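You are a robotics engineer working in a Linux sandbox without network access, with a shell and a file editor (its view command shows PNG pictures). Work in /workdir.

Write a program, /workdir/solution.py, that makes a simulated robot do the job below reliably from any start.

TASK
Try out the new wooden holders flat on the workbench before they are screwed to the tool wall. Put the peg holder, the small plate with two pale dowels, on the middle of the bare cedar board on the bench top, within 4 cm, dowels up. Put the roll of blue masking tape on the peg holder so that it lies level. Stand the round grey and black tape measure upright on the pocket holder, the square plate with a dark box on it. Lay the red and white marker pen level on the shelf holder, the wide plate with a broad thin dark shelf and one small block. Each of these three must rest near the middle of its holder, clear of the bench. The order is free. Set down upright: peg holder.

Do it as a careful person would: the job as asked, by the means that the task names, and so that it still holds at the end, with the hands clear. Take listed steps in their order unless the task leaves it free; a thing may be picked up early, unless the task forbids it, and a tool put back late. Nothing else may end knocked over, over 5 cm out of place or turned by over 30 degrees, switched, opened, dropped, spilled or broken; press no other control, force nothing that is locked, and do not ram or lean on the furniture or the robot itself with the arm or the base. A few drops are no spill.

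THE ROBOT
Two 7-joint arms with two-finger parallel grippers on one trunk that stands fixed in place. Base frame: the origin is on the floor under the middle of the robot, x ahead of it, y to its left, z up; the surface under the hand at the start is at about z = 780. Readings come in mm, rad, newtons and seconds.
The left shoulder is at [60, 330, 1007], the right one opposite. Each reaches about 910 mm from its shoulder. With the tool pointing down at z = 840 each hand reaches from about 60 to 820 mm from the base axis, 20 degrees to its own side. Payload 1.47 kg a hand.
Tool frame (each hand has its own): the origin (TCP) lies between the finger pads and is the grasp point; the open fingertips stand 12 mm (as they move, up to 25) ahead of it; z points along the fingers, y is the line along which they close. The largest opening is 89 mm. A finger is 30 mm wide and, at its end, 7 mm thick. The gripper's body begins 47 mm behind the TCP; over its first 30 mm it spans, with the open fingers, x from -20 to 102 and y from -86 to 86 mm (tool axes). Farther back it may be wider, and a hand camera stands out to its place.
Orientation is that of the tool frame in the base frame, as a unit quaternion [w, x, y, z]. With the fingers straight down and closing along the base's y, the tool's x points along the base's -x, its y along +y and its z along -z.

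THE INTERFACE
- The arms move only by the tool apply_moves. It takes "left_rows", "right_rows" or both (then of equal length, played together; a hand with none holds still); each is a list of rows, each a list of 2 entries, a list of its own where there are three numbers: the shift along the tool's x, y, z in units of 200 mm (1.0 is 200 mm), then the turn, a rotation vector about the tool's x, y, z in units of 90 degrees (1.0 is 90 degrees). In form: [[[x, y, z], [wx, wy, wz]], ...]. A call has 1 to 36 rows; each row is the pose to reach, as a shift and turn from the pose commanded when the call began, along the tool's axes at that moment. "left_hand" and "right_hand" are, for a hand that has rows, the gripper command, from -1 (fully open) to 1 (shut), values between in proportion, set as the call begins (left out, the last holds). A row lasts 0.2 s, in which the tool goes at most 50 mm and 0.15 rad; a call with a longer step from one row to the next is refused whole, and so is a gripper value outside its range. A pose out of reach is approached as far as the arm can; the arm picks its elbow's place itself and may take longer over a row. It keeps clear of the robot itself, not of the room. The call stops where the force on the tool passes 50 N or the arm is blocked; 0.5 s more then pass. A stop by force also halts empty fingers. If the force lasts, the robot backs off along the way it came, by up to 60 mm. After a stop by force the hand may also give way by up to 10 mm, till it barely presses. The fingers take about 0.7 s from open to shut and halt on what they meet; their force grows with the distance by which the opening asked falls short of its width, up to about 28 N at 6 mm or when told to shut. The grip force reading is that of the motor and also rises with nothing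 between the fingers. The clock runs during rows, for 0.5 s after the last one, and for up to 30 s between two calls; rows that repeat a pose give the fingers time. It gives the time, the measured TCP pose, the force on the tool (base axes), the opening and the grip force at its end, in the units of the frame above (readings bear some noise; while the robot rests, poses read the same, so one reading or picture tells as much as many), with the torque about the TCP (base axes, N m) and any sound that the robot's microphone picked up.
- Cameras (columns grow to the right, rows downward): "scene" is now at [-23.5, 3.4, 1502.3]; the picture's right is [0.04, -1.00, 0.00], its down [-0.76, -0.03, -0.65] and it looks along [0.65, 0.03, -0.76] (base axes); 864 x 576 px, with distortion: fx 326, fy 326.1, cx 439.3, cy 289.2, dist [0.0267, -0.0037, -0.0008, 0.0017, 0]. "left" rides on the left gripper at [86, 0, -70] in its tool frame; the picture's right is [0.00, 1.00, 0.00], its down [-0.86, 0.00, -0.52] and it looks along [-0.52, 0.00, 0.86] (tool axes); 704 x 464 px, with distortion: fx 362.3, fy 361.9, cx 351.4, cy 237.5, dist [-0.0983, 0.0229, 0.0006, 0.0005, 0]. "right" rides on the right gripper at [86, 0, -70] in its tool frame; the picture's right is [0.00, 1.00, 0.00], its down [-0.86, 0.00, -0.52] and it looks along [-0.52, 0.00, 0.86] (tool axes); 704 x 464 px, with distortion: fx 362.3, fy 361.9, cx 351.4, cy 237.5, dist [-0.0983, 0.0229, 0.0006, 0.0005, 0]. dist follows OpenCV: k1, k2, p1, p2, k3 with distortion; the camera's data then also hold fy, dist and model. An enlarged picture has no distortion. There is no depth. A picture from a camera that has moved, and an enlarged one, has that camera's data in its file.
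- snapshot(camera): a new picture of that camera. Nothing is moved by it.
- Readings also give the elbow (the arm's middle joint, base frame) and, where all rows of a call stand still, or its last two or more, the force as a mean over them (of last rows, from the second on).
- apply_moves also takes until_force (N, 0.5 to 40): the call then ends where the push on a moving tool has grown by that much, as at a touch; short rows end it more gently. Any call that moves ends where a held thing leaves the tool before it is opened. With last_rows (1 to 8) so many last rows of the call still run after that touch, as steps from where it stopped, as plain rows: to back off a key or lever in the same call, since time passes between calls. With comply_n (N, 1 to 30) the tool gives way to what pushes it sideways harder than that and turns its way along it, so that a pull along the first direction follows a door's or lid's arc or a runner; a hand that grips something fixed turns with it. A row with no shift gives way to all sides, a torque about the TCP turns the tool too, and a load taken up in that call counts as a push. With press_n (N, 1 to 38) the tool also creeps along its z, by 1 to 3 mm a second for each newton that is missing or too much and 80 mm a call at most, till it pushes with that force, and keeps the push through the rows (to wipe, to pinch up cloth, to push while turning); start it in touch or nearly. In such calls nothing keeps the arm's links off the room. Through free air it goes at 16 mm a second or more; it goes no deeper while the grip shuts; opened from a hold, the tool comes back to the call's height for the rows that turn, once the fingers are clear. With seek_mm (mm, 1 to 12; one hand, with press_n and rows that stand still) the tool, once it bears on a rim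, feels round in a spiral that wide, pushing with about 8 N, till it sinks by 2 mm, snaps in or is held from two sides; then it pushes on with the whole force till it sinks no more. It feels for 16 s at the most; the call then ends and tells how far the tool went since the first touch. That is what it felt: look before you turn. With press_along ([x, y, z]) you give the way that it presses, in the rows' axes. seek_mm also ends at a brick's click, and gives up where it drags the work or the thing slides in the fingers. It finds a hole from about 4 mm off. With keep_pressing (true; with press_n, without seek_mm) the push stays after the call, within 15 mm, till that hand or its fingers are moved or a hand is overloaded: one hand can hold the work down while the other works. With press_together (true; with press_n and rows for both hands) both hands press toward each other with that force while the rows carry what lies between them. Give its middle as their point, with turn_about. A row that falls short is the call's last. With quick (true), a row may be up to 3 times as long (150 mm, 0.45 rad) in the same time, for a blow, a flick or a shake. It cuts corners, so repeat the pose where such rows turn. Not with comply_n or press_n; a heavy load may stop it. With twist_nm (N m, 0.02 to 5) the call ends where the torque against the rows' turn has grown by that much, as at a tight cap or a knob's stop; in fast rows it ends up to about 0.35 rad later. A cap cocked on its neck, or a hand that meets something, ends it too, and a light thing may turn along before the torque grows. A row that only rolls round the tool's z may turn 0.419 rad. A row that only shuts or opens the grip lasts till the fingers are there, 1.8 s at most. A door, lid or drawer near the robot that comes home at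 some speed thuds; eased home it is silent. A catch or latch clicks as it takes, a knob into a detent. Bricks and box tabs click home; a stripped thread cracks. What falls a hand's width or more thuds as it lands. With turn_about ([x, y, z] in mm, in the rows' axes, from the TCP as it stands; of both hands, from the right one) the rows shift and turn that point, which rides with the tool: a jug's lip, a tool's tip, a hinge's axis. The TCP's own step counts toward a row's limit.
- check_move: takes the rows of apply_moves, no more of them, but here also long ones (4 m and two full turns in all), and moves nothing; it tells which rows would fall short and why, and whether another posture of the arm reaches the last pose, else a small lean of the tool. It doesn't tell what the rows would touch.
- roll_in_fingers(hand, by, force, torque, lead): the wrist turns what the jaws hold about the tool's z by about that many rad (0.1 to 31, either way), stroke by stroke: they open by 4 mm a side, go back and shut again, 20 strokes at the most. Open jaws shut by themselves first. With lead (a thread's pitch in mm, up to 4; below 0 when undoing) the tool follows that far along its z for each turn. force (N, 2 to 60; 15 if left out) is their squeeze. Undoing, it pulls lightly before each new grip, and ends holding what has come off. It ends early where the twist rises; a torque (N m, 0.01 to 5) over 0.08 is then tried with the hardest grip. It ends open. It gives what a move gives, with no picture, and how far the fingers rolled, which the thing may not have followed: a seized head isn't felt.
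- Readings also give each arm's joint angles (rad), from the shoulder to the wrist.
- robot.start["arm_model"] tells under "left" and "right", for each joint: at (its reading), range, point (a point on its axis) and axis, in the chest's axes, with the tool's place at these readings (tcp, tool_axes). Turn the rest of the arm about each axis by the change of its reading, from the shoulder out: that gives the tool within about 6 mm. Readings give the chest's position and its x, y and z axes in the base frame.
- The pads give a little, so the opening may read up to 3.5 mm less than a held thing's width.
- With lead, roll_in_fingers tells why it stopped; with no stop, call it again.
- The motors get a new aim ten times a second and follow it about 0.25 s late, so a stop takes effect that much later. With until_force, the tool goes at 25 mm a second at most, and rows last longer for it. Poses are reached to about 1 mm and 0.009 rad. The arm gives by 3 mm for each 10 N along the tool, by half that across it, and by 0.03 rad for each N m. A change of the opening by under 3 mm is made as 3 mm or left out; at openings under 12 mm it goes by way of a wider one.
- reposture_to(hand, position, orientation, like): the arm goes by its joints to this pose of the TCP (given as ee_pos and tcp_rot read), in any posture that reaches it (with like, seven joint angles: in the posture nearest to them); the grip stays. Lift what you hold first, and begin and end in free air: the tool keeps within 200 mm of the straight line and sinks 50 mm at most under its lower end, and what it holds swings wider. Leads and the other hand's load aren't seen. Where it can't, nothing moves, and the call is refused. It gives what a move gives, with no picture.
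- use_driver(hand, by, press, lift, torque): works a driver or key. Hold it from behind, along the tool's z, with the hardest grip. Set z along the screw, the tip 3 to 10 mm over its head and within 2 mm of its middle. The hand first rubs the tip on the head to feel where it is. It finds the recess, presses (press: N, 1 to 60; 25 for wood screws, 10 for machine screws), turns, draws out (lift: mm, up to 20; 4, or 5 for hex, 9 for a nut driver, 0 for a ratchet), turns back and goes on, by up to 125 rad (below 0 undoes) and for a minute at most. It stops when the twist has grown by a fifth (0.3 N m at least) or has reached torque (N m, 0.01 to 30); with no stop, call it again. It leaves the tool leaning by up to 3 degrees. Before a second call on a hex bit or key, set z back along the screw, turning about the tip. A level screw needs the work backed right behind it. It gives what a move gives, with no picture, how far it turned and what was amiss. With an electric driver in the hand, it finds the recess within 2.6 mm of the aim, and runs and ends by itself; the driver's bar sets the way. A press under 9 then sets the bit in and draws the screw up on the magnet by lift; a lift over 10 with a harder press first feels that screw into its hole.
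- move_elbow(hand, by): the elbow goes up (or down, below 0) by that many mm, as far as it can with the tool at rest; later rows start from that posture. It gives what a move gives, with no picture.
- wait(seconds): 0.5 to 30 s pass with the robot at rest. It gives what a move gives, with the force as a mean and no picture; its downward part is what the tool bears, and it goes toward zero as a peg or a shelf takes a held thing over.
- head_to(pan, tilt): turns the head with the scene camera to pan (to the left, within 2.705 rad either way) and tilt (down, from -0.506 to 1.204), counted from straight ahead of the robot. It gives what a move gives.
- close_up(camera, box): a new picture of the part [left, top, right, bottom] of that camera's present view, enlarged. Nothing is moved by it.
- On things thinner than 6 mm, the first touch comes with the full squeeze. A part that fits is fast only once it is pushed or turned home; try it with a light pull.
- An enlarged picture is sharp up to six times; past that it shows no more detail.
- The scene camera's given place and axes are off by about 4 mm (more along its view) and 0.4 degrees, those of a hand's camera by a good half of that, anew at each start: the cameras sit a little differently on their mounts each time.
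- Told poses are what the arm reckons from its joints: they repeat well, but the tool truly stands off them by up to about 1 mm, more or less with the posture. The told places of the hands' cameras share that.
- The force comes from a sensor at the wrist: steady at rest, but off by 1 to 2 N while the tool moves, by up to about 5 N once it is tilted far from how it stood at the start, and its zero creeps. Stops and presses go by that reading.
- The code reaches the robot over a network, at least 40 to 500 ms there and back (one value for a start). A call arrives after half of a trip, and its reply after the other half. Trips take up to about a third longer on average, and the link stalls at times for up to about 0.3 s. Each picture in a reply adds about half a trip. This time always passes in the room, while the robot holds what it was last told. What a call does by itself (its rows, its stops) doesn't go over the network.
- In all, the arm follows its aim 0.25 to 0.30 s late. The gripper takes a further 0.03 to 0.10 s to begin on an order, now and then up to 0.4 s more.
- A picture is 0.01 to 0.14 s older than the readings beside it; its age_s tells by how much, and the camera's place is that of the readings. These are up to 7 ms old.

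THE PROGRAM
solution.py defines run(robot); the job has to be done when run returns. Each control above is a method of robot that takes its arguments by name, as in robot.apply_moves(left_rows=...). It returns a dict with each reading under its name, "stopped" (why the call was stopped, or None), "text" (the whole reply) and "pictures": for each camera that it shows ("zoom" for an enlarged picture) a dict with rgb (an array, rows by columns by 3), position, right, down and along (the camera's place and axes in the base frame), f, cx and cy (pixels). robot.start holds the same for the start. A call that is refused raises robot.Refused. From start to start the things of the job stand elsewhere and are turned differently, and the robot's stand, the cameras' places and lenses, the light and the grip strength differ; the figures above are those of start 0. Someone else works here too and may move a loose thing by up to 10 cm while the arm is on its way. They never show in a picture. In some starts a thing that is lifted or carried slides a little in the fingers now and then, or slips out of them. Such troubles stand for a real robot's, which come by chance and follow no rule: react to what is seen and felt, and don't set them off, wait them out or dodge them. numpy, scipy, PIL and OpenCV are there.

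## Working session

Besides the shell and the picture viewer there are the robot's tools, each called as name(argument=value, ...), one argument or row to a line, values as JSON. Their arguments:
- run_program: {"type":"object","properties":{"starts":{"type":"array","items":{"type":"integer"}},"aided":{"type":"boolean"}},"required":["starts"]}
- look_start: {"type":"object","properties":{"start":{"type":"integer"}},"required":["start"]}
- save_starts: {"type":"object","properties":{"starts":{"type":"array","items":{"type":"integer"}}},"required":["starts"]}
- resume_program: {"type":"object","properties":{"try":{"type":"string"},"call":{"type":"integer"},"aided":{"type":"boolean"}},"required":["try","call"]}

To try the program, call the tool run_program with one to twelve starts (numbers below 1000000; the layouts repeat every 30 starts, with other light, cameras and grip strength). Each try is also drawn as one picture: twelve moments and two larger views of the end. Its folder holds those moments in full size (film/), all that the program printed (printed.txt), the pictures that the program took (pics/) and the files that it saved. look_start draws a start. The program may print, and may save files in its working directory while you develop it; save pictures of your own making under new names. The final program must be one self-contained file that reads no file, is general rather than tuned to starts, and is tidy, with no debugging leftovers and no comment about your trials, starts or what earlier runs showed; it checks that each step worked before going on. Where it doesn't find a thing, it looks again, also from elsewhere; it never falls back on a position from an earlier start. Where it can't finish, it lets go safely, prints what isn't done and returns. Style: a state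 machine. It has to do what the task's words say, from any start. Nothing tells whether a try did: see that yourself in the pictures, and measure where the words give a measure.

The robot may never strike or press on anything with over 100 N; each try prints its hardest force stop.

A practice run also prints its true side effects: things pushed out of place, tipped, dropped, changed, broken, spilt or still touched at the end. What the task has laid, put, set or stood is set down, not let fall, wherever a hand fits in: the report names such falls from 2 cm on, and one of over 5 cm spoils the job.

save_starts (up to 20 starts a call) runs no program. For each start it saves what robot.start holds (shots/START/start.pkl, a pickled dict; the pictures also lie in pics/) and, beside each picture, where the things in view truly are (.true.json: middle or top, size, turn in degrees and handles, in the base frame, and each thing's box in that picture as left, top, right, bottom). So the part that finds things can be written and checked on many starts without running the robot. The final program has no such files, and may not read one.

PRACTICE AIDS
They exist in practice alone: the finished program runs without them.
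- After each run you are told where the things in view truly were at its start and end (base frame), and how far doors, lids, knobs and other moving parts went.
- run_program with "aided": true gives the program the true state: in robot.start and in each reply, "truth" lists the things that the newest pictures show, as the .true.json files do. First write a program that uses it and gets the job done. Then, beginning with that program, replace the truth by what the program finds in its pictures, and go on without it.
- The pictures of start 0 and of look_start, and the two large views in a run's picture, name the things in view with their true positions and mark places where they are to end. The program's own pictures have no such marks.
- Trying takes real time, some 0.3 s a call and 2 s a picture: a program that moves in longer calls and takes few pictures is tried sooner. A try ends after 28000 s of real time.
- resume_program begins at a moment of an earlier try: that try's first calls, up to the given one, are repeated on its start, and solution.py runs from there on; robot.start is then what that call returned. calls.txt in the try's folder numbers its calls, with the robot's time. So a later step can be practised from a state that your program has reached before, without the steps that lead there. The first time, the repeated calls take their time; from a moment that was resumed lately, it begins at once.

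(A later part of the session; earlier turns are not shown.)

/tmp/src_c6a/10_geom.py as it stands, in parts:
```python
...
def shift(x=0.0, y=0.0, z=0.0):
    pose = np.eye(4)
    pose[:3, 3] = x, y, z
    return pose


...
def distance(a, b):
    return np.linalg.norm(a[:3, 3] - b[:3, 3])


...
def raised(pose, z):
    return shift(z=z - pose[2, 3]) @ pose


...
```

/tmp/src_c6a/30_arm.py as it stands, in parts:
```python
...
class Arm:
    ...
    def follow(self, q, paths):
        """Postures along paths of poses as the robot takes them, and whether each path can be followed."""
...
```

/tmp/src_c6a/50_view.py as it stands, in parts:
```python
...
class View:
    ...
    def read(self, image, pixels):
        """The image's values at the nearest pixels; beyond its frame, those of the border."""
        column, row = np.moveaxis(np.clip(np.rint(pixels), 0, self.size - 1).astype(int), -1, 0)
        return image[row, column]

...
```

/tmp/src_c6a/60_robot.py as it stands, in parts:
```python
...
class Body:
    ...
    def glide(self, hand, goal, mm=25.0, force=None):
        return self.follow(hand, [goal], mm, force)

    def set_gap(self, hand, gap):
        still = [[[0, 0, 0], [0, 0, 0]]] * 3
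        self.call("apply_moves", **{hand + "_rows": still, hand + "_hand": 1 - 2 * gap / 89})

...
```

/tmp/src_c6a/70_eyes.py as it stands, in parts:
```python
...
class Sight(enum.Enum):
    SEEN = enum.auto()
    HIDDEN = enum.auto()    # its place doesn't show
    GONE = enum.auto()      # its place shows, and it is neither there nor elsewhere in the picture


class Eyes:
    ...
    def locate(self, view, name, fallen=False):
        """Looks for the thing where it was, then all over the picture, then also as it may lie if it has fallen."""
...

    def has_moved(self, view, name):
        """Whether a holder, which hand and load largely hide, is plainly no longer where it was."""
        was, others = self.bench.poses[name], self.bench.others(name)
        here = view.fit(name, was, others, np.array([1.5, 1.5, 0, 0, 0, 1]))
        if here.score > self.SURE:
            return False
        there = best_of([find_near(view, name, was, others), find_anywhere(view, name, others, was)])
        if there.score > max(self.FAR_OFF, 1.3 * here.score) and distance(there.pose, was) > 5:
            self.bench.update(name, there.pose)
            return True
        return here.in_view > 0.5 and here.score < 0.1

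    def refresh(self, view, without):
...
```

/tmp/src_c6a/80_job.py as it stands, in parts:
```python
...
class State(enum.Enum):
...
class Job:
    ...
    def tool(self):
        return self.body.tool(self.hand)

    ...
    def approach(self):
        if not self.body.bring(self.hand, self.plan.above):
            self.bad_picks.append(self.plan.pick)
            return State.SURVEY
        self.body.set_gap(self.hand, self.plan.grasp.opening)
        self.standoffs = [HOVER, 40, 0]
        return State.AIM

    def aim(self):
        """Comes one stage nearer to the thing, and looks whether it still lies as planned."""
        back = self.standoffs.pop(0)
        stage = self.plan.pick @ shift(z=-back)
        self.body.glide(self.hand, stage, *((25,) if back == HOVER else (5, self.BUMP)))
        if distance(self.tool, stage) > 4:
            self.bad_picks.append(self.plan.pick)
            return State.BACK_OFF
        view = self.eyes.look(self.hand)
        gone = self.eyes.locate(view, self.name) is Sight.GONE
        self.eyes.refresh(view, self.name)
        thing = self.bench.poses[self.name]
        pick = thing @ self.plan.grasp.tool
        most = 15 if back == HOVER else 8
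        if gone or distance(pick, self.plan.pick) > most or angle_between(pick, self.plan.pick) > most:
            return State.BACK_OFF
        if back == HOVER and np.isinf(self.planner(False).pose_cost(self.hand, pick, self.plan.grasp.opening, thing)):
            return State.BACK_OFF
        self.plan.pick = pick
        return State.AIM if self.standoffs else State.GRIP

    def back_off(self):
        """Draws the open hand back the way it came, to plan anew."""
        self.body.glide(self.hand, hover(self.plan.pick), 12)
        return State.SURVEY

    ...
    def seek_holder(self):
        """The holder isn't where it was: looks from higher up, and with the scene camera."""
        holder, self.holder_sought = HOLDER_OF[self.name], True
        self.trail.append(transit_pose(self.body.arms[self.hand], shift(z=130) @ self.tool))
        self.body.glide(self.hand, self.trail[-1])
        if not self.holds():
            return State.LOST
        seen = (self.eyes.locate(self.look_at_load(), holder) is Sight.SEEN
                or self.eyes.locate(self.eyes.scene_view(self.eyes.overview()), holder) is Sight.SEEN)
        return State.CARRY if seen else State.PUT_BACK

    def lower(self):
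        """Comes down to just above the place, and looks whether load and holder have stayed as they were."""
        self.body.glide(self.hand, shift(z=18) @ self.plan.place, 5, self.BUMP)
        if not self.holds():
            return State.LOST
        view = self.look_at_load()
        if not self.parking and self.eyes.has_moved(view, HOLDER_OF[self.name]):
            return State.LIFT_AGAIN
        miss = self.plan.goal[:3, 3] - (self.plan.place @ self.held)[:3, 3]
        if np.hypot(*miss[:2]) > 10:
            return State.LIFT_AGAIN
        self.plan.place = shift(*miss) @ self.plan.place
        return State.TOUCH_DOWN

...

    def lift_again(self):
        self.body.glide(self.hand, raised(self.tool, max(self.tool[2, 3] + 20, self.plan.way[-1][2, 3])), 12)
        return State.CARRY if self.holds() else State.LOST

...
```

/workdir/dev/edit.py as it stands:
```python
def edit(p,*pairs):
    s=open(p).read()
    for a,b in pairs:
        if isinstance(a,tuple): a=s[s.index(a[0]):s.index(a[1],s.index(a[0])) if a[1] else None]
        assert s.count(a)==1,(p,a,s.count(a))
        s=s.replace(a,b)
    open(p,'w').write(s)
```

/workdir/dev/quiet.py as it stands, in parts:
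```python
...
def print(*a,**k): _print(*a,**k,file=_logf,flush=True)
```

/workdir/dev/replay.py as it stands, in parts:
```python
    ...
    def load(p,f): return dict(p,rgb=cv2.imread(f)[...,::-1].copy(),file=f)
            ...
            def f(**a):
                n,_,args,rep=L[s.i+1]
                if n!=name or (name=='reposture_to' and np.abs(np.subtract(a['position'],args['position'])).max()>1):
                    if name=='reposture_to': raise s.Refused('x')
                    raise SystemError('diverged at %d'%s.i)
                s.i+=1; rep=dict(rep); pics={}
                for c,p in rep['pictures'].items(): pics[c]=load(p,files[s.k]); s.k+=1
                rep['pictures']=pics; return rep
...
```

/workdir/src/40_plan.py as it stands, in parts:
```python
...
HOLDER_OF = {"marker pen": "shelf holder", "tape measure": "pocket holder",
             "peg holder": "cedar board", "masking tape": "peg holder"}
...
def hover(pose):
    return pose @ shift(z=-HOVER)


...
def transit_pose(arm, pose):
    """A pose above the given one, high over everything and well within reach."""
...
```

```bash
cd /workdir && grep -H " GONE near" runs/0{09,10,14,15,16,17}_*/log.txt | sed 's/runs\///; s/\/log.txt: */ /; s/ moved 0 \[[^]]*\]//; s/ top .*\]//' | cut -c1-150; ls runs/017_start46/pics | sed -n 1,200p | tr '\n' ' ' | cut -c1-1500; grep -n "snapshot" runs/017_start46/calls.txt | tail -14 | cut -c1-120
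```

```text
009_start6 [114] peg holder GONE near 0.21 v0.72 far 0.13 err [10. -0.  0.] tilt 0/0 ERRBIG
010_start16 [84] tape measure GONE near 0.04 v1.00 far 0.01 err [1. 1. 1.] tilt 0/1
010_start16 [101] pocket holder GONE near 0.22 v0.64 far 0.22 err [-1.  0.  0.] tilt 0/0
010_start18 [23] marker pen GONE near 0.14 v0.74 far 0.00 err [23. 65. -1.] tilt 0/72 ERRBIG
010_start18 [49] marker pen GONE near 0.05 v0.77 far 0.24 fallen 0.24 err [ 89.  38. -87.] tilt 0/90 ERRBIG
010_start18 [57] marker pen GONE near 0.05 v0.79 far 0.24 fallen 0.24 err [ 89.  37. -87.] tilt 0/90 ERRBIG
010_start18 [65] marker pen GONE near 0.05 v0.77 far 0.29 fallen 0.29 err [ 89.  38. -87.] tilt 0/90 ERRBIG
010_start18 [73] marker pen GONE near 0.05 v0.76 far 0.25 fallen 0.34 err [ 89.  38. -87.] tilt 0/90 ERRBIG
010_start18 [81] marker pen GONE near 0.05 v0.77 far 0.24 fallen 0.36 err [ 89.  38. -87.] tilt 0/90 ERRBIG
010_start18 [89] marker pen GONE near 0.05 v0.77 far 0.24 fallen 0.24 err [ 89.  38. -87.] tilt 0/90 ERRBIG
014_start13 [159] masking tape GONE near 0.26 v0.86 far 0.27 err [1. 5. 0.] tilt 0/0
014_start31 [101] peg holder GONE near 0.27 v0.94 far 0.24 err [ 0.  1. -1.] tilt 10/9
015_start33 [64] pocket holder GONE near 0.25 v0.83 far 0.25 err [-1. -1. -0.] tilt 0/0
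015_start33 [66] pocket holder GONE near 0.11 v0.89 far 0.00 err [-1. -1. -0.] tilt 0/0
015_start33 [68] pocket holder GONE near 0.11 v0.88 far 0.00 err [ 2. -3. -0.] tilt 0/0
015_start33 [70] pocket holder GONE near 0.14 v1.00 far 0.14 err [ 2. -3. -0.] tilt 0/0
015_start33 [72] pocket holder GONE near 0.14 v1.00 far 0.14 err [ 2. -3. -0.] tilt 0/0
015_start33 [77] pocket holder GONE near 0.18 v1.00 far 0.18 err [-4. -3. -0.] tilt 0/0
015_start33 [79] pocket holder GONE near 0.18 v0.86 far 0.19 err [-4. -3. -0.] tilt 0/0
015_start33 [91] tape measure GONE near 0.00 v1.00 far 0.27 fallen 0.37 err [ 51. 513. 874.] tilt 0/90 ERRBIG
015_start33 [94] tape measure GONE near 0.00 v1.00 far 0.22 fallen 0.27 err [ 51. 513. 874.] tilt 0/90 ERRBIG
015_start33 [97] tape measure GONE near 0.00 v1.00 far 0.22 fallen 0.25 err [ 51. 513. 874.] tilt 0/90 ERRBIG
015_start42 [95] tape measure GONE near 0.27 v0.61 far 0.17 err [-6.  1. -0.] tilt 0/101
015_start42 [110] tape measure GONE near 0.25 v0.63 far 0.14 err [-3.  2. -0.] tilt 0/101
015_start42 [125] tape measure GONE near 0.28 v0.61 far 0.16 err [-3.  2. -0.] tilt 0/101
015_start42 [153] tape measure GONE near 0.27 v0.62 far 0.17 err [-3.  2. -0.] tilt 0/101
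015_start42 [181] tape measure GONE near 0.28 v0.60 far 0.14 err [-3.  2. -0.] tilt 0/101
015_start42 [222] tape measure GONE near 0.28 v0.60 far 0.17 err [-3.  2. -0.] tilt 0/101
017_start13 [55] tape measure GONE near 0.26 v0.94 far 0.26 err [ 4. -1.  2.] tilt 90/90
017_start13 [71] tape measure GONE near 0.26 v0.94 far 0.23 err [ 4. -2.  2.] tilt 90/90
017_start13 [87] tape measure GONE near 0.26 v0.94 far 0.29 err [ 4. -1.  2.] tilt 90/90
017_start13 [103] tape measure GONE near 0.28 v0.92 far 0.26 err [ 4. -1.  2.] tilt 90/90
017_start13 [119] tape measure GONE near 0.23 v0.94 far 0.26 err [ 4. -1.  2.] tilt 90/90
017_start13 [188] pocket holder GONE near 0.10 v0.56 far 0.11 err [1. 0. 0.] tilt 0/0
017_start46 [136] pocket holder GONE near 0.17 v0.52 far 0.24 err [ 1.  2. -0.] tilt 0/0
017_start8 [93] tape measure GONE near 0.01 v1.00 far 0.25 err [ -8. -65.   8.] tilt 95/90 ERRBIG
017_start8 [133] pocket holder GONE near 0.26 v0.57 far 0.26 err [ 2.  2. -0.] tilt 0/0
000_left.json 000_left.png 000_right.json 000_right.png 000_scene.json 000_scene.png 005_zoom.json 005_zoom.png 010_right.json 010_right.png 013_right.json 013_right.png 015_right.json 015_right.png 019_right.json 019_right.png 028_zoom.json 028_zoom.png 032_right.json 032_right.png 037_right.json 037_right.png 040_right.json 040_right.png 042_right.json 042_right.png 046_right.json 046_right.png 054_zoom.json 054_zoom.png 058_left.json 058_left.png 064_right.json 064_right.png 067_right.json 067_right.png 069_right.json 069_right.png 072_right.json 072_right.png 080_zoom.json 080_zoom.png 084_right.json 084_right.png 089_right.json 089_right.png 091_right.json 091_right.png 093_right.json 093_right.png 097_right.json 097_right.png 101_zoom.json 101_zoom.png 105_left.json 105_left.png 111_right.json 111_right.png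 113_right.json 113_right.png 115_right.json 115_right.png 121_zoom.json 121_zoom.png 125_left.json 125_left.png 131_right.json 131_right.png 133_right.json 133_right.png 135_right.json 135_right.png 138_right.json 138_right.png 143_zoom.json 143_zoom.png 147_left.json 147_left.png 153_right.json 153_right.png 155_right.json 155_right.png 157_right.json 157_right.png 160_right.json 160_right.png 162_right.json 162_right.png 165_right.json 165_right.png 166_zoom.json 166_zoom.png 167_right.json 167_right.png 171_right.json 171_right.png 173_right.json 173_right.png 177_right.json 177_right.png 180_right.json 180_right.png 184_right.json 184_right.png 186_right.json 186
127:127 558.6 s snapshot
129:129 563.8 s snapshot
131:131 567.9 s snapshot
134:134 572.5 s snapshot
136:136 578.1 s snapshot
138:138 581.8 s snapshot
140:140 583.1 s snapshot
144:144 592.8 s snapshot
146:146 598.3 s snapshot
150:150 607.9 s snapshot
152:152 613.5 s snapshot
156:156 622.7 s snapshot
158:158 628.2 s snapshot
162:162 633.5 s snapshot
```

```bash
cd /workdir && cat dev/replay.py; python3 - <<'E'
import glob,cv2,numpy as np,pickle
def pic(run,call):
    log=pickle.load(open(f'runs/{run}/log.pkl','rb'))
    files=sorted(f for f in glob.glob(f'runs/{run}/pics/*.png') if not f.split('/')[-1].startswith('000'))
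    k=sum(1 for l in log[1:call+1] if l[3]['pictures'] and l[0] in('snapshot','close_up'))
    print(run,call,log[call][0],files[k-1]); return cv2.resize(cv2.imread(files[k-1]),(640,422))
ims=[pic('017_start46',144),pic('017_start46',136),pic('017_start13',55),pic('017_start13',188)]
cv2.imwrite('/tmp/z.png',np.vstack([np.hstack(ims[:2]),np.hstack(ims[2:])]))
E
```

```text
"""replay.py RUN...: replays a run with its own solution.py and stores every locate/load/has_moved call in RUN/cases.pkl"""
import sys,os,glob,pickle,copy,cv2,numpy as np
def replay(run):
    run=os.path.abspath(run)
    L=pickle.load(open(run+'/log.pkl','rb'))
    files=[f for f in sorted(glob.glob(run+'/pics/*.png'),key=lambda f:int(os.path.basename(f).split('_')[0])) if not os.path.basename(f).startswith('000')]
    def load(p,f): return dict(p,rgb=cv2.imread(f)[...,::-1].copy(),file=f)
    class R:
        class Refused(Exception): pass
        def __init__(s):
            s.i=0; s.k=0; s.start=dict(L[0][3]); s.start['pictures']={c:load(p,f'{run}/pics/000_{c}.png') for c,p in s.start['pictures'].items()}
        def __getattr__(s,name):
            def f(**a):
                n,_,args,rep=L[s.i+1]
                if n!=name or (name=='reposture_to' and np.abs(np.subtract(a['position'],args['position'])).max()>1):
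                    if name=='reposture_to': raise s.Refused('x')
                    raise SystemError('diverged at %d'%s.i)
                s.i+=1; rep=dict(rep); pics={}
                for c,p in rep['pictures'].items(): pics[c]=load(p,files[s.k]); s.k+=1
                rep['pictures']=pics; return rep
            return f
    os.makedirs('/tmp/rp%d'%os.getpid(),exist_ok=True); os.chdir('/tmp/rp%d'%os.getpid())
    import types; M=types.ModuleType('sol'); sys.modules['sol']=M; G=M.__dict__
    exec(compile(open(run+"/solution.py").read(),"sol","exec"),G)
    V,E=G['View'],G['Eyes']; vi=V.__init__; cases=[]
    def init(s,picture,known,own=(),mount=np.eye(4)):
        vi(s,picture,known,own,mount); s.made=({k:v for k,v in picture.items() if k!='rgb'},dict(known),own,mount)
    V.__init__=init
    def wrap(what):
        f=getattr(E,what)
        def g(s,view,*a,**k):
            c=dict(what=what,run=run,call=G['_spy'].n,made=view.made,open=np.packbits(view.open),a=a,k=k,poses=dict(s.bench.poses),scene=getattr(getattr(s,'scene',None),'made',None),truth=dict(G['_spy'].truth),tools={h:s.body.tool(h) for h in G['HANDS']},aligning=bool(s.first_views))
            r=f(s,view,*a,**k); c['result']=getattr(r,'name',r); c['after']=dict(s.bench.poses); cases.append(c); return r
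        setattr(E,what,g)
    for w in('locate','load','has_moved','examine','check_seat'):
        if hasattr(E,w): wrap(w)
    try: G['run'](R())
    except SystemError as e: print(run,e)
    pickle.dump(cases,open(run+'/cases.pkl','wb')); print(run,len(cases),flush=True)
if __name__=='__main__':
    for r in [os.path.abspath(a) for a in sys.argv[1:]]: replay(r)
017_start46 144 snapshot runs/017_start46/pics/171_right.png
017_start46 136 snapshot runs/017_start46/pics/162_right.png
017_start13 55 snapshot runs/017_start13/pics/069_left.png
017_start13 188 snapshot runs/017_start13/pics/216_right.png
```

View /tmp/z.png

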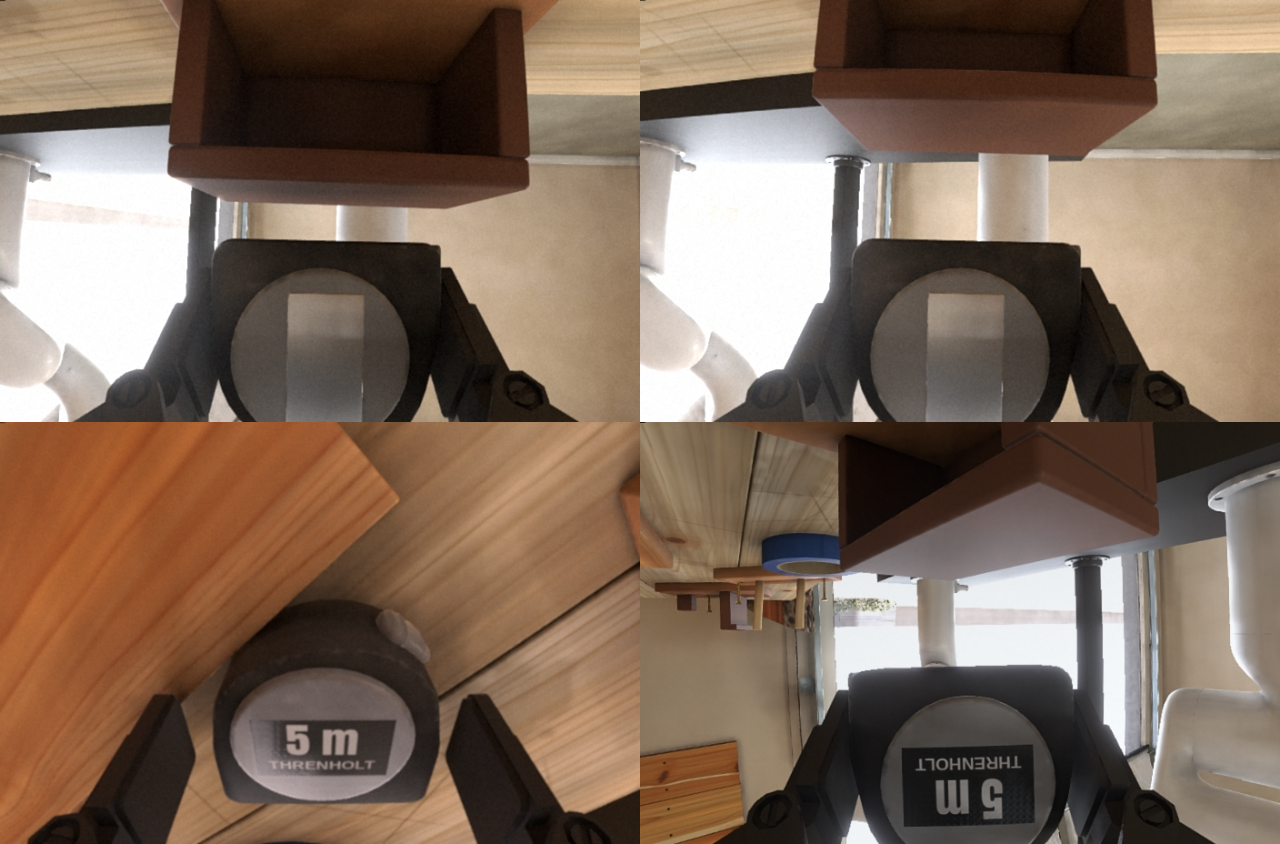

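```bash
cd /workdir && cat > /tmp/e.py <<'E'
exec(open('/workdir/dev/edit.py').read())
edit('/workdir/src/70_eyes.py',
('''    SEEN = enum.auto()
    HIDDEN''','''    SEEN = enum.auto()
    MOVED = enum.auto()
    HIDDEN'''),
('''    def has_moved(self, view, name):
        """Whether a holder, which hand and load largely hide, is plainly no longer where it was."""''',
'''    def check_holder(self, view, name):
        """Looks whether a holder, which hand and load largely hide, is still where it was."""'''),
('''        if here.score > self.SURE:
            return False
''','''        if here.score > self.SURE:
            return Sight.SEEN
'''),
('''            return True
        return here.in_view > 0.5 and here.score < 0.1
''','''            return Sight.MOVED
        return Sight.GONE if here.in_view > 0.5 and here.score < 0.1 else Sight.HIDDEN
'''))
edit('/workdir/src/80_job.py',
('''        if distance(self.tool, stage) > 4:
            self.bad_picks.append(self.plan.pick)
            return State.BACK_OFF
''','''        if distance(self.tool, stage) > 4:
            return State.BACK_OFF
'''),
('''        gone = self.eyes.locate(view, self.name) is Sight.GONE
''','''        gone = self.eyes.locate(view, self.name) is Sight.GONE and back > 0     # at the last, the fingers will tell
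'''),
('''        self.body.glide(self.hand, hover(self.plan.pick), 12)
''','''        self.bad_picks.append(self.plan.pick)
        self.body.glide(self.hand, hover(self.plan.pick), 12)
'''),
('''            self.body.set_gap(self.hand, self.plan.grasp.opening)
            self.bad_picks.append(self.plan.pick)
''','''            self.body.set_gap(self.hand, self.plan.grasp.opening)
'''),
('''        self.trail.append(transit_pose(self.body.arms[self.hand], shift(z=130) @ self.tool))
        self.body.glide(self.hand, self.trail[-1])
''','''        self.trail.append(transit_pose(self.body.arms[self.hand], shift(z=130) @ self.plan.way[-1]))
        self.body.follow(self.hand, [self.lifted(), self.trail[-1]], 12)
'''),
('''        if not self.parking and self.eyes.has_moved(view, HOLDER_OF[self.name]):
            return State.LIFT_AGAIN
        miss = self.plan.goal[:3, 3] - (self.plan.place @ self.held)[:3, 3]
        if np.hypot(*miss[:2]) > 10:
''','''        holder = None if self.parking else self.eyes.check_holder(view, HOLDER_OF[self.name])
        if holder is Sight.GONE and not self.holder_sought:
            return State.SEEK_HOLDER
        miss = self.plan.goal[:3, 3] - (self.plan.place @ self.held)[:3, 3]
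        if holder is Sight.MOVED or np.hypot(*miss[:2]) > 10:
'''),
('''    def lift_again(self):
        self.body.glide(self.hand, raised(self.tool, max(self.tool[2, 3] + 20, self.plan.way[-1][2, 3])), 12)
''','''    def lifted(self):
        """The tool's pose straight above, at the height of the carrying."""
        return raised(self.tool, max(self.tool[2, 3] + 20, self.plan.way[-1][2, 3]))

    def lift_again(self):
        """Takes the load back up, to look and plan anew."""
        self.holder_sought = False
        self.body.glide(self.hand, self.lifted(), 12)
'''))
E
python3 /tmp/e.py && sed -i "s/'has_moved','examine'/'has_moved','check_holder','examine'/" dev/replay.py && ./build.sh trace
```

```text
1939 solution.py
```

run_program(
  starts=[42,43,44,45,46,47,48,49,60,61,62,63],
  aided=true,
)

```text
start 42: the program ran to its end; ended at 274 s after 133 calls; force stops 0; side effects: none; picture: runs/018_start42/film.png
truly, at the start (base frame, mm): peg holder middle [421.0, 242.0, 826.0], turned -105.0 degrees; cedar offcut middle [579.0, -20.0, 788.0], turned -90.0 degrees; masking tape middle [440.0, 57.0, 792.0], turned 90.0 degrees; tape measure middle [417.0, -114.0, 813.0], turned -128.0 degrees; pocket holder middle [342.0, -305.0, 818.0], turned -153.0 degrees; marker pen middle [770.0, -168.0, 789.0], turned -168.0 degrees; shelf holder middle [685.0, 285.0, 823.0], turned -111.0 degrees; wood screw middle [403.0, 176.0, 809.0], turned -68.0 degrees; wood screw middle [439.0, 308.0, 809.0], turned -105.0 degrees; wood screw middle [668.0, 291.0, 809.0], turned -74.0 degrees; wood screw middle [747.0, 262.0, 809.0], turned -111.0 degrees; left bench drawer middle [475.0, 222.0, 645.0], slid to 0.0 (shut 0.0, open 360.0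)
truly, at the end (base frame, mm): peg holder middle [581.0, -19.0, 842.0], turned -87.0 degrees; cedar offcut middle [579.0, -20.0, 788.0], turned -90.0 degrees; masking tape middle [581.0, 13.0, 824.0], turned 110.0 degrees; tape measure middle [336.0, -293.0, 889.0], turned -154.0 degrees; pocket holder middle [342.0, -305.0, 818.0], turned -154.0 degrees; marker pen middle [678.0, 262.0, 805.0], turned -111.0 degrees; shelf holder middle [685.0, 285.0, 823.0], turned -111.0 degrees; pencil middle [401.0, -580.0, 784.0], turned -90.0 degrees
truly, parts that move: left bench drawer slides from 0 (shut) to 360 (open) mm: 0 at the start, 0 to 0 on the way, 0 at the end; clamp pad slides from -18 (shut) to 120 (open) mm: -0 at the start, -0 to -0 on the way, -0 at the end; clamp screw turns from 0 (shut) to 360 (open) degrees: -0 at the start, -0 to -0 on the way, -0 at the end; direction switch slides from 5 (shut) to -5 (open) mm: 5 at the start, 5 to 5 on the way, 5 at the end; right bench drawer slides from 0 (shut) to 360 (open) mm: 0 at the start, 0 to 0 on the way, 0 at the end

start 43: the program ran to its end; ended at 261 s after 134 calls; force stops 0; side effects: none; picture: runs/018_start43/film.png
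truly, at the start (base frame, mm): peg holder middle [440.0, 172.0, 826.0], turned -146.0 degrees; cedar offcut middle [640.0, -25.0, 788.0], turned -90.0 degrees; masking tape middle [422.0, 20.0, 792.0], turned 2.0 degrees; tape measure middle [465.0, -147.0, 813.0], turned -122.0 degrees; pocket holder middle [459.0, -287.0, 818.0], turned -93.0 degrees; marker pen middle [822.0, -71.0, 789.0], turned -149.0 degrees; shelf holder middle [526.0, 384.0, 823.0], turned 109.0 degrees; wood screw middle [384.0, 134.0, 809.0], turned -109.0 degrees; wood screw middle [496.0, 210.0, 809.0], turned -146.0 degrees; wood screw middle [464.0, 363.0, 809.0], turned 109.0 degrees; clamp screw middle [703.0, -302.0, 793.0], turned to -0.0 degrees (shut 0.0, open 360.0); wood screw middle [543.0, 390.0, 809.0], turned 146.0 degrees; right bench drawer middle [575.0, -253.0, 645.0], slid to 0.0 (shut 0.0, open 360.0)
truly, at the end (base frame, mm): peg holder middle [640.0, -25.0, 842.0], turned -90.0 degrees; cedar offcut middle [640.0, -25.0, 788.0], turned -90.0 degrees; masking tape middle [642.0, 6.0, 824.0], turned 1.0 degrees; tape measure middle [445.0, -285.0, 889.0], turned -93.0 degrees; pocket holder middle [459.0, -287.0, 818.0], turned -93.0 degrees; marker pen middle [530.0, 364.0, 805.0], turned -72.0 degrees; shelf holder middle [526.0, 384.0, 823.0], turned 109.0 degrees; wood screw middle [464.0, 363.0, 809.0], turned 109.0 degrees; pencil middle [500.0, -530.0, 784.0], turned -90.0 degrees
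truly, parts that move: clamp screw turns from 0 (shut) to 360 (open) degrees: -0 at the start, -0 to -0 on the way, -0 at the end; right bench drawer slides from 0 (shut) to 360 (open) mm: 0 at the start, 0 to 0 on the way, 0 at the end; clamp pad slides from -18 (shut) to 120 (open) mm: -0 at the start, -0 to -0 on the way, -0 at the end; left bench drawer slides from 0 (shut) to 360 (open) mm: 0 at the start, 0 to 0 on the way, 0 at the end

start 44: the program ran to its end; ended at 339 s after 126 calls; force stops 0; side effects: none; picture: runs/018_start44/film.png
truly, at the start (base frame, mm): peg holder middle [373.0, 261.0, 826.0], turned 5.0 degrees; cedar offcut middle [635.0, 48.0, 788.0], turned 106.0 degrees; masking tape middle [363.0, 63.0, 792.0], turned -22.0 degrees; tape measure middle [386.0, -67.0, 813.0], turned -64.0 degrees; pocket holder middle [415.0, -250.0, 818.0], turned 39.0 degrees; marker pen middle [822.0, 145.0, 789.0], turned -138.0 degrees; shelf holder middle [481.0, 384.0, 823.0], turned -89.0 degrees; wood screw middle [441.0, 267.0, 809.0], turned 42.0 degrees; wood screw middle [305.0, 255.0, 809.0], turned 5.0 degrees; wood screw middle [463.0, 383.0, 809.0], turned -52.0 degrees; wood screw middle [547.0, 386.0, 809.0], turned -89.0 degrees
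truly, at the end (base frame, mm): peg holder middle [634.0, 47.0, 842.0], turned -74.0 degrees; cedar offcut middle [635.0, 48.0, 788.0], turned 106.0 degrees; masking tape middle [627.0, 78.0, 824.0], turned -17.0 degrees; tape measure middle [428.0, -269.0, 889.0], turned -143.0 degrees; pocket holder middle [418.0, -257.0, 818.0], turned 37.0 degrees; marker pen middle [482.0, 367.0, 805.0], turned -88.0 degrees; shelf holder middle [481.0, 384.0, 823.0], turned -89.0 degrees; pencil middle [450.0, -530.0, 784.0], turned -90.0 degrees; wood screw middle [463.0, 383.0, 809.0], turned -52.0 degrees
truly, parts that move: left bench drawer slides from 0 (shut) to 360 (open) mm: 0 at the start, 0 to 0 on the way, 0 at the end; clamp screw turns from 0 (shut) to 360 (open) degrees: -0 at the start, -0 to -0 on the way, -0 at the end; right bench drawer slides from 0 (shut) to 360 (open) mm: 0 at the start, 0 to 0 on the way, 0 at the end; clamp pad slides from -18 (shut) to 120 (open) mm: -0 at the start, -0 to -0 on the way, -0 at the end

start 45: the program ran to its end; ended at 360 s after 168 calls; force stops 0; side effects: none; picture: runs/018_start45/film.png
truly, at the start (base frame, mm): peg holder middle [379.0, 106.0, 826.0], turned 156.0 degrees; cedar offcut middle [617.0, -70.0, 788.0], turned -90.0 degrees; masking tape middle [399.0, -54.0, 792.0], turned 158.0 degrees; tape measure middle [338.0, -187.0, 813.0], turned -96.0 degrees; pocket holder middle [415.0, -437.0, 818.0], turned -153.0 degrees; marker pen middle [766.0, -168.0, 789.0], turned -43.0 degrees; shelf holder middle [527.0, 381.0, 823.0], turned 23.0 degrees; wood screw middle [317.0, 134.0, 809.0], turned -167.0 degrees; wood screw middle [441.0, 78.0, 809.0], turned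 156.0 degrees; wood screw middle [534.0, 364.0, 809.0], turned 60.0 degrees; clamp screw middle [680.0, -347.0, 793.0], turned to -0.0 degrees (shut 0.0, open 360.0); wood screw middle [501.0, 442.0, 809.0], turned 23.0 degrees; right bench drawer middle [525.0, -353.0, 645.0], slid to 0.0 (shut 0.0, open 360.0)
truly, at the end (base frame, mm): peg holder middle [618.0, -71.0, 842.0], turned 90.0 degrees; cedar offcut middle [617.0, -70.0, 788.0], turned -90.0 degrees; masking tape middle [620.0, -104.0, 824.0], turned 153.0 degrees; tape measure middle [410.0, -424.0, 889.0], turned -153.0 degrees; pocket holder middle [415.0, -437.0, 818.0], turned -153.0 degrees; marker pen middle [510.0, 375.0, 805.0], turned 23.0 degrees; shelf holder middle [527.0, 381.0, 823.0], turned 23.0 degrees; wood screw middle [501.0, 442.0, 809.0], turned 23.0 degrees; pencil middle [450.0, -630.0, 784.0], turned -90.0 degrees; wood screw middle [534.0, 364.0, 809.0], turned 60.0 degrees
truly, parts that move: clamp screw turns from 0 (shut) to 360 (open) degrees: -0 at the start, -0 to -0 on the way, -0 at the end; right bench drawer slides from 0 (shut) to 360 (open) mm: 0 at the start, 0 to 0 on the way, 0 at the end; clamp pad slides from -18 (shut) to 120 (open) mm: -0 at the start, -0 to -0 on the way, -0 at the end; left bench drawer slides from 0 (shut) to 360 (open) mm: 0 at the start, 0 to 0 on the way, 0 at the end; driver bit turns from 0 (shut) to 360 (open) degrees: 0 at the start, 0 to 0 on the way, 0 at the end

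start 46: the program ran to its end; ended at 223 s after 104 calls; force stops 0; side effects: none; picture: runs/018_start46/film.png
truly, at the start (base frame, mm): peg holder middle [366.0, 250.0, 826.0], turned -90.0 degrees; cedar offcut middle [556.0, 30.0, 788.0], turned -90.0 degrees; masking tape middle [401.0, 76.0, 792.0], turned -69.0 degrees; tape measure middle [389.0, -88.0, 813.0], turned -176.0 degrees; pocket holder middle [409.0, -318.0, 818.0], turned -99.0 degrees; marker pen middle [750.0, 171.0, 789.0], turned -78.0 degrees; shelf holder middle [414.0, 475.0, 823.0], turned -174.0 degrees; wood screw middle [366.0, 318.0, 809.0], turned -90.0 degrees; wood screw middle [421.0, 409.0, 809.0], turned -174.0 degrees; wood screw middle [412.0, 493.0, 809.0], turned -137.0 degrees; wood screw middle [366.0, 182.0, 809.0], turned -53.0 degrees; clamp screw middle [619.0, -247.0, 793.0], turned to -0.0 degrees (shut 0.0, open 360.0); wood screw middle [645.0, 536.0, 809.0], turned -47.0 degrees
truly, at the end (base frame, mm): peg holder middle [557.0, 29.0, 842.0], turned -89.0 degrees; cedar offcut middle [556.0, 30.0, 788.0], turned -90.0 degrees; masking tape middle [556.0, 61.0, 824.0], turned -48.0 degrees; tape measure middle [396.0, -315.0, 889.0], turned -99.0 degrees; pocket holder middle [409.0, -318.0, 818.0], turned -99.0 degrees; marker pen middle [434.0, 477.0, 805.0], turned -174.0 degrees; shelf holder middle [414.0, 475.0, 823.0], turned -174.0 degrees; wood screw middle [412.0, 493.0, 809.0], turned -137.0 degrees; wood screw middle [421.0, 409.0, 809.0], turned -174.0 degrees; pencil middle [451.0, -530.0, 784.0], turned -90.0 degrees
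truly, parts that move: clamp screw turns from 0 (shut) to 360 (open) degrees: -0 at the start, -0 to -0 on the way, -0 at the end; left bench drawer slides from 0 (shut) to 360 (open) mm: 0 at the start, 0 to 0 on the way, 0 at the end; right bench drawer slides from 0 (shut) to 360 (open) mm: 0 at the start, 0 to 0 on the way, 0 at the end; clamp pad slides from -18 (shut) to 120 (open) mm: -0 at the start, -0 to -0 on the way, -0 at the end

start 47: the program ran to its end; ended at 453 s after 176 calls; force stops 0; side effects: none; picture: runs/018_start47/film.png
truly, at the start (base frame, mm): peg holder middle [310.0, 200.0, 826.0], turned -90.0 degrees; cedar offcut middle [497.0, -60.0, 788.0], turned -88.0 degrees; masking tape middle [322.0, 6.0, 792.0], turned 123.0 degrees; tape measure middle [353.0, -145.0, 813.0], turned -121.0 degrees; pocket holder middle [417.0, -344.0, 818.0], turned 21.0 degrees; marker pen middle [681.0, 227.0, 789.0], turned -88.0 degrees; shelf holder middle [325.0, 401.0, 823.0], turned -87.0 degrees; wood screw middle [310.0, 132.0, 809.0], turned -53.0 degrees; clamp screw middle [563.0, -296.0, 793.0], turned to 0.3 degrees (shut 0.0, open 360.0); wood screw middle [310.0, 268.0, 809.0], turned -90.0 degrees; wood screw middle [307.0, 400.0, 809.0], turned -50.0 degrees; wood screw middle [391.0, 404.0, 809.0], turned -87.0 degrees; clamp pad middle [672.0, -320.0, 793.0], slid to 0.0 (shut -18.0, open 120.0); large c-clamp middle [726.0, -290.0, 793.0], turned -102.0 degrees; right bench drawer middle [475.0, -303.0, 645.0], slid to 0.0 (shut 0.0, open 360.0)
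truly, at the end (base frame, mm): peg holder middle [497.0, -61.0, 842.0], turned -88.0 degrees; cedar offcut middle [497.0, -60.0, 788.0], turned -88.0 degrees; masking tape middle [500.0, -93.0, 824.0], turned 122.0 degrees; tape measure middle [423.0, -357.0, 889.0], turned -159.0 degrees; pocket holder middle [417.0, -344.0, 818.0], turned 21.0 degrees; marker pen middle [327.0, 379.0, 804.0], turned -87.0 degrees; shelf holder middle [325.0, 401.0, 823.0], turned -87.0 degrees; wood screw middle [307.0, 400.0, 809.0], turned -50.0 degrees; wood screw middle [391.0, 404.0, 809.0], turned -87.0 degrees; pencil middle [400.0, -580.0, 784.0], turned -90.0 degrees; wood screw middle [589.0, 485.0, 809.0], turned -47.0 degrees
truly, parts that move: clamp screw turns from 0 (shut) to 360 (open) degrees: 0.3 at the start, 0.3 to 0.3 on the way, 0.3 at the end; clamp pad slides from -18 (shut) to 120 (open) mm: 0 at the start, 0 to 0 on the way, 0 at the end; right bench drawer slides from 0 (shut) to 360 (open) mm: 0 at the start, 0 to 0 on the way, 0 at the end; left bench drawer slides from 0 (shut) to 360 (open) mm: 0 at the start, 0 to 0 on the way, 0 at the end; direction switch slides from 5 (shut) to -5 (open) mm: 5 at the start, 5 to 5 on the way, 5 at the end

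start 48: the program ran to its end; ended at 200 s after 104 calls; force stops 0; side effects: none; picture: runs/018_start48/film.png
truly, at the start (base frame, mm): peg holder middle [339.0, 282.0, 826.0], turned 127.0 degrees; cedar offcut middle [540.0, 28.0, 788.0], turned -90.0 degrees; masking tape middle [377.0, 68.0, 792.0], turned 153.0 degrees; tape measure middle [290.0, -108.0, 813.0], turned -141.0 degrees; pocket holder middle [441.0, -279.0, 818.0], turned -155.0 degrees; marker pen middle [730.0, 218.0, 789.0], turned -69.0 degrees; shelf holder middle [591.0, 344.0, 823.0], turned -98.0 degrees; wood screw middle [380.0, 228.0, 809.0], turned 127.0 degrees; wood screw middle [298.0, 336.0, 809.0], turned 164.0 degrees; clamp screw middle [603.0, -249.0, 793.0], turned to -0.0 degrees (shut 0.0, open 360.0); wood screw middle [573.0, 347.0, 809.0], turned -61.0 degrees; wood screw middle [656.0, 334.0, 809.0], turned -98.0 degrees; clamp pad middle [712.0, -272.0, 793.0], slid to -0.0 (shut -18.0, open 120.0); right bench drawer middle [475.0, -203.0, 645.0], slid to 0.0 (shut 0.0, open 360.0); large c-clamp middle [765.0, -242.0, 793.0], turned -102.0 degrees; left bench drawer middle [475.0, 322.0, 645.0], slid to 0.0 (shut 0.0, open 360.0)
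truly, at the end (base frame, mm): peg holder middle [541.0, 27.0, 842.0], turned 90.0 degrees; cedar offcut middle [540.0, 28.0, 788.0], turned -90.0 degrees; masking tape middle [540.0, 59.0, 824.0], turned 151.0 degrees; tape measure middle [437.0, -265.0, 889.0], turned -155.0 degrees; pocket holder middle [441.0, -279.0, 818.0], turned -155.0 degrees; marker pen middle [595.0, 366.0, 805.0], turned -98.0 degrees; shelf holder middle [591.0, 344.0, 823.0], turned -98.0 degrees; pencil middle [400.0, -480.0, 784.0], turned -90.0 degrees
truly, parts that move: clamp screw turns from 0 (shut) to 360 (open) degrees: -0 at the start, -0 to -0 on the way, -0 at the end; clamp pad slides from -18 (shut) to 120 (open) mm: -0 at the start, -0 to -0 on the way, -0 at the end; right bench drawer slides from 0 (shut) to 360 (open) mm: 0 at the start, 0 to 0 on the way, 0 at the end; left bench drawer slides from 0 (shut) to 360 (open) mm: 0 at the start, 0 to 0 on the way, 0 at the end; direction switch slides from 5 (shut) to -5 (open) mm: 5 at the start, 5 to 5 on the way, 5 at the end; driver bit turns from 0 (shut) to 360 (open) degrees: 0 at the start, 0 to 0 on the way, 0 at the end

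start 49: the program ran to its end; ended at 212 s after 104 calls; force stops 0; side effects: none; picture: runs/018_start49/film.png
truly, at the start (base frame, mm): peg holder middle [355.0, 184.0, 826.0], turned 114.0 degrees; cedar offcut middle [590.0, -15.0, 788.0], turned -90.0 degrees; masking tape middle [433.0, 8.0, 792.0], turned 93.0 degrees; tape measure middle [350.0, -156.0, 813.0], turned 165.0 degrees; pocket holder middle [402.0, -294.0, 818.0], turned -14.0 degrees; marker pen middle [762.0, -70.0, 789.0], turned -46.0 degrees; shelf holder middle [525.0, 423.0, 823.0], turned 7.0 degrees; wood screw middle [327.0, 246.0, 809.0], turned 151.0 degrees; wood screw middle [383.0, 122.0, 809.0], turned 114.0 degrees; wood screw middle [527.0, 405.0, 809.0], turned 44.0 degrees; left bench drawer middle [525.0, 272.0, 645.0], slid to 0.0 (shut 0.0, open 360.0); wood screw middle [679.0, 490.0, 809.0], turned -47.0 degrees; clamp screw middle [653.0, -292.0, 793.0], turned to -0.0 degrees (shut 0.0, open 360.0)
truly, at the end (base frame, mm): peg holder middle [591.0, -16.0, 842.0], turned 90.0 degrees; cedar offcut middle [590.0, -15.0, 788.0], turned -90.0 degrees; masking tape middle [590.0, -49.0, 824.0], turned 133.0 degrees; tape measure middle [399.0, -308.0, 889.0], turned 166.0 degrees; pocket holder middle [402.0, -294.0, 818.0], turned -14.0 degrees; marker pen middle [503.0, 421.0, 805.0], turned 7.0 degrees; shelf holder middle [525.0, 423.0, 823.0], turned 7.0 degrees; pencil middle [450.0, -530.0, 784.0], turned -90.0 degrees; wood screw middle [527.0, 405.0, 809.0], turned 44.0 degrees
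truly, parts that move: left bench drawer slides from 0 (shut) to 360 (open) mm: 0 at the start, 0 to 0 on the way, 0 at the end; clamp screw turns from 0 (shut) to 360 (open) degrees: -0 at the start, -0 to -0 on the way, -0 at the end; right bench drawer slides from 0 (shut) to 360 (open) mm: 0 at the start, 0 to 0 on the way, 0 at the end; clamp pad slides from -18 (shut) to 120 (open) mm: -0 at the start, -0 to -0 on the way, -0 at the end

start 60: the program ran to its end; ended at 215 s after 104 calls; force stops 0; side effects: none; picture: runs/018_start60/film.png
truly, at the start (base frame, mm): peg holder middle [405.0, 325.0, 826.0], turned -44.0 degrees; cedar offcut middle [590.0, 76.0, 788.0], turned -90.0 degrees; masking tape middle [368.0, 114.0, 792.0], turned -21.0 degrees; tape measure middle [375.0, -55.0, 813.0], turned -126.0 degrees; pocket holder middle [372.0, -225.0, 818.0], turned -96.0 degrees; marker pen middle [757.0, -29.0, 789.0], turned -24.0 degrees; shelf holder middle [698.0, 368.0, 823.0], turned 83.0 degrees; wood screw middle [454.0, 278.0, 809.0], turned -7.0 degrees; wood screw middle [356.0, 372.0, 809.0], turned -44.0 degrees; wood screw middle [632.0, 376.0, 809.0], turned 83.0 degrees; clamp screw middle [653.0, -201.0, 793.0], turned to -0.0 degrees (shut 0.0, open 360.0); wood screw middle [716.0, 366.0, 809.0], turned 120.0 degrees; wood screw middle [679.0, 582.0, 809.0], turned -47.0 degrees; left bench drawer middle [525.0, 272.0, 645.0], slid to 0.0 (shut 0.0, open 360.0); clamp pad middle [762.0, -224.0, 793.0], slid to -0.0 (shut -18.0, open 120.0); right bench drawer middle [525.0, -253.0, 645.0], slid to 0.0 (shut 0.0, open 360.0)
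truly, at the end (base frame, mm): peg holder middle [589.0, 75.0, 842.0], turned -91.0 degrees; cedar offcut middle [590.0, 76.0, 788.0], turned -90.0 degrees; masking tape middle [590.0, 108.0, 824.0], turned -6.0 degrees; tape measure middle [359.0, -223.0, 889.0], turned -96.0 degrees; pocket holder middle [372.0, -225.0, 818.0], turned -96.0 degrees; marker pen middle [698.0, 391.0, 805.0], turned -96.0 degrees; shelf holder middle [698.0, 368.0, 823.0], turned 83.0 degrees; pencil middle [451.0, -530.0, 784.0], turned -90.0 degrees
truly, parts that move: clamp screw turns from 0 (shut) to 360 (open) degrees: -0 at the start, -0 to -0 on the way, -0 at the end; left bench drawer slides from 0 (shut) to 360 (open) mm: 0 at the start, 0 to 0 on the way, 0 at the end; clamp pad slides from -18 (shut) to 120 (open) mm: -0 at the start, -0 to -0 on the way, -0 at the end; right bench drawer slides from 0 (shut) to 360 (open) mm: 0 at the start, 0 to 0 on the way, 0 at the end

start 61: the program ran to its end; ended at 318 s after 146 calls; force stops 0; side effects: none; picture: runs/018_start61/film.png
truly, at the start (base frame, mm): peg holder middle [372.0, 210.0, 826.0], turned 89.0 degrees; cedar offcut middle [564.0, -2.0, 788.0], turned -87.0 degrees; masking tape middle [389.0, 19.0, 792.0], turned -172.0 degrees; tape measure middle [416.0, -146.0, 813.0], turned -156.0 degrees; pocket holder middle [419.0, -319.0, 818.0], turned -32.0 degrees; marker pen middle [724.0, -12.0, 789.0], turned -81.0 degrees; shelf holder middle [496.0, 356.0, 823.0], turned -9.0 degrees; wood screw middle [370.0, 142.0, 809.0], turned 89.0 degrees; wood screw middle [374.0, 278.0, 809.0], turned 126.0 degrees; wood screw middle [493.0, 338.0, 809.0], turned 28.0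 degrees; clamp screw middle [610.0, -247.0, 793.0], turned to -0.0 degrees (shut 0.0, open 360.0); left bench drawer middle [525.0, 272.0, 645.0], slid to 0.0 (shut 0.0, open 360.0)
truly, at the end (base frame, mm): peg holder middle [565.0, -1.0, 842.0], turned 94.0 degrees; cedar offcut middle [564.0, -2.0, 788.0], turned -87.0 degrees; masking tape middle [561.0, 31.0, 824.0], turned 176.0 degrees; tape measure middle [412.0, -331.0, 889.0], turned 148.0 degrees; pocket holder middle [419.0, -319.0, 818.0], turned -32.0 degrees; marker pen middle [476.0, 362.0, 804.0], turned -9.0 degrees; shelf holder middle [496.0, 356.0, 823.0], turned -9.0 degrees; pencil middle [451.0, -530.0, 784.0], turned -90.0 degrees; wood screw middle [493.0, 338.0, 809.0], turned 28.0 degrees
truly, parts that move: clamp screw turns from 0 (shut) to 360 (open) degrees: -0 at the start, -0 to -0 on the way, -0 at the end; left bench drawer slides from 0 (shut) to 360 (open) mm: 0 at the start, 0 to 0 on the way, 0 at the end; clamp pad slides from -18 (shut) to 120 (open) mm: -0 at the start, -0 to -0 on the way, -0 at the end; right bench drawer slides from 0 (shut) to 360 (open) mm: 0 at the start, 0 to 0 on the way, 0 at the end; driver bit turns from 0 (shut) to 360 (open) degrees: 0 at the start, 0 to 0 on the way, 0 at the end

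start 62: the program ran to its end; ended at 189 s after 104 calls; force stops 0; side effects: none; picture: runs/018_start62/film.png
truly, at the start (base frame, mm): peg holder middle [353.0, 206.0, 826.0], turned -85.0 degrees; cedar offcut middle [570.0, 46.0, 788.0], turned -91.0 degrees; masking tape middle [355.0, 50.0, 792.0], turned -90.0 degrees; tape measure middle [383.0, -130.0, 813.0], turned -58.0 degrees; pocket holder middle [490.0, -348.0, 818.0], turned 73.0 degrees; marker pen middle [699.0, 242.0, 789.0], turned 160.0 degrees; shelf holder middle [464.0, 440.0, 823.0], turned -64.0 degrees; wood screw middle [348.0, 274.0, 809.0], turned -86.0 degrees; wood screw middle [358.0, 138.0, 809.0], turned -49.0 degrees; wood screw middle [448.0, 432.0, 809.0], turned -27.0 degrees; clamp screw middle [608.0, -247.0, 793.0], turned to -0.0 degrees (shut 0.0, open 360.0)
truly, at the end (base frame, mm): peg holder middle [570.0, 45.0, 842.0], turned -91.0 degrees; cedar offcut middle [570.0, 46.0, 788.0], turned -91.0 degrees; masking tape middle [571.0, 78.0, 824.0], turned -78.0 degrees; tape measure middle [505.0, -351.0, 889.0], turned -108.0 degrees; pocket holder middle [490.0, -348.0, 818.0], turned 73.0 degrees; marker pen middle [458.0, 461.0, 805.0], turned 116.0 degrees; shelf holder middle [464.0, 440.0, 823.0], turned -64.0 degrees; wood screw middle [448.0, 432.0, 809.0], turned -27.0 degrees; pencil middle [451.0, -530.0, 784.0], turned -90.0 degrees
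truly, parts that move: clamp screw turns from 0 (shut) to 360 (open) degrees: -0 at the start, -0 to -0 on the way, -0 at the end; left bench drawer slides from 0 (shut) to 360 (open) mm: 0 at the start, 0 to 0 on the way, 0 at the end; right bench drawer slides from 0 (shut) to 360 (open) mm: 0 at the start, 0 to 0 on the way, 0 at the end; clamp pad slides from -18 (shut) to 120 (open) mm: -0 at the start, -0 to -0 on the way, -0 at the end; direction switch slides from 5 (shut) to -5 (open) mm: 5 at the start, 5 to 5 on the way, 5 at the end; driver bit turns from 0 (shut) to 360 (open) degrees: 0 at the start, 0 to 0 on the way, 0 at the end

start 63: the program ran to its end; ended at 224 s after 120 calls; force stops 0; side effects: none; picture: runs/018_start63/film.png
truly, at the start (base frame, mm): peg holder middle [453.0, 248.0, 826.0], turned -10.0 degrees; cedar offcut middle [559.0, 20.0, 788.0], turned -77.0 degrees; masking tape middle [373.0, 100.0, 792.0], turned -90.0 degrees; tape measure middle [339.0, -42.0, 813.0], turned -96.0 degrees; pocket holder middle [488.0, -275.0, 818.0], turned 156.0 degrees; marker pen middle [742.0, 71.0, 789.0], turned 12.0 degrees; shelf holder middle [668.0, 323.0, 823.0], turned 41.0 degrees; wood screw middle [625.0, 373.0, 809.0], turned 41.0 degrees; wood screw middle [520.0, 236.0, 809.0], turned 27.0 degrees; wood screw middle [386.0, 259.0, 809.0], turned -10.0 degrees; wood screw middle [680.0, 309.0, 809.0], turned 78.0 degrees; clamp screw middle [626.0, -197.0, 793.0], turned to -0.0 degrees (shut 0.0, open 360.0); wood screw middle [652.0, 585.0, 809.0], turned -47.0 degrees; clamp holder middle [723.0, 575.0, 825.0], turned -84.0 degrees; clamp pad middle [735.0, -220.0, 793.0], slid to -0.0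 (shut -18.0, open 120.0); left bench drawer middle [525.0, 322.0, 645.0], slid to 0.0 (shut 0.0, open 360.0)
truly, at the end (base frame, mm): peg holder middle [558.0, 21.0, 842.0], turned -77.0 degrees; cedar offcut middle [559.0, 20.0, 788.0], turned -77.0 degrees; masking tape middle [551.0, 52.0, 824.0], turned -74.0 degrees; tape measure middle [495.0, -263.0, 889.0], turned -24.0 degrees; pocket holder middle [488.0, -275.0, 818.0], turned 156.0 degrees; marker pen middle [653.0, 311.0, 805.0], turned 41.0 degrees; shelf holder middle [668.0, 323.0, 823.0], turned 41.0 degrees; pencil middle [450.0, -480.0, 784.0], turned -90.0 degrees
truly, parts that move: clamp screw turns from 0 (shut) to 360 (open) degrees: -0 at the start, -0 to -0 on the way, -0 at the end; clamp pad slides from -18 (shut) to 120 (open) mm: -0 at the start, -0 to -0 on the way, -0 at the end; left bench drawer slides from 0 (shut) to 360 (open) mm: 0 at the start, 0 to 0 on the way, 0 at the end; right bench drawer slides from 0 (shut) to 360 (open) mm: 0 at the start, 0 to 0 on the way, 0 at the end; direction switch slides from 5 (shut) to -5 (open) mm: 5 at the start, 5 to 5 on the way, 5 at the end; driver bit turns from 0 (shut) to 360 (open) degrees: 0 at the start, 0 to 0 on the way, 0 at the end; driver trigger slides from 0 (shut) to 8 (open) mm: -0 at the start, -0 to -0 on the way, -0 at the end
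```

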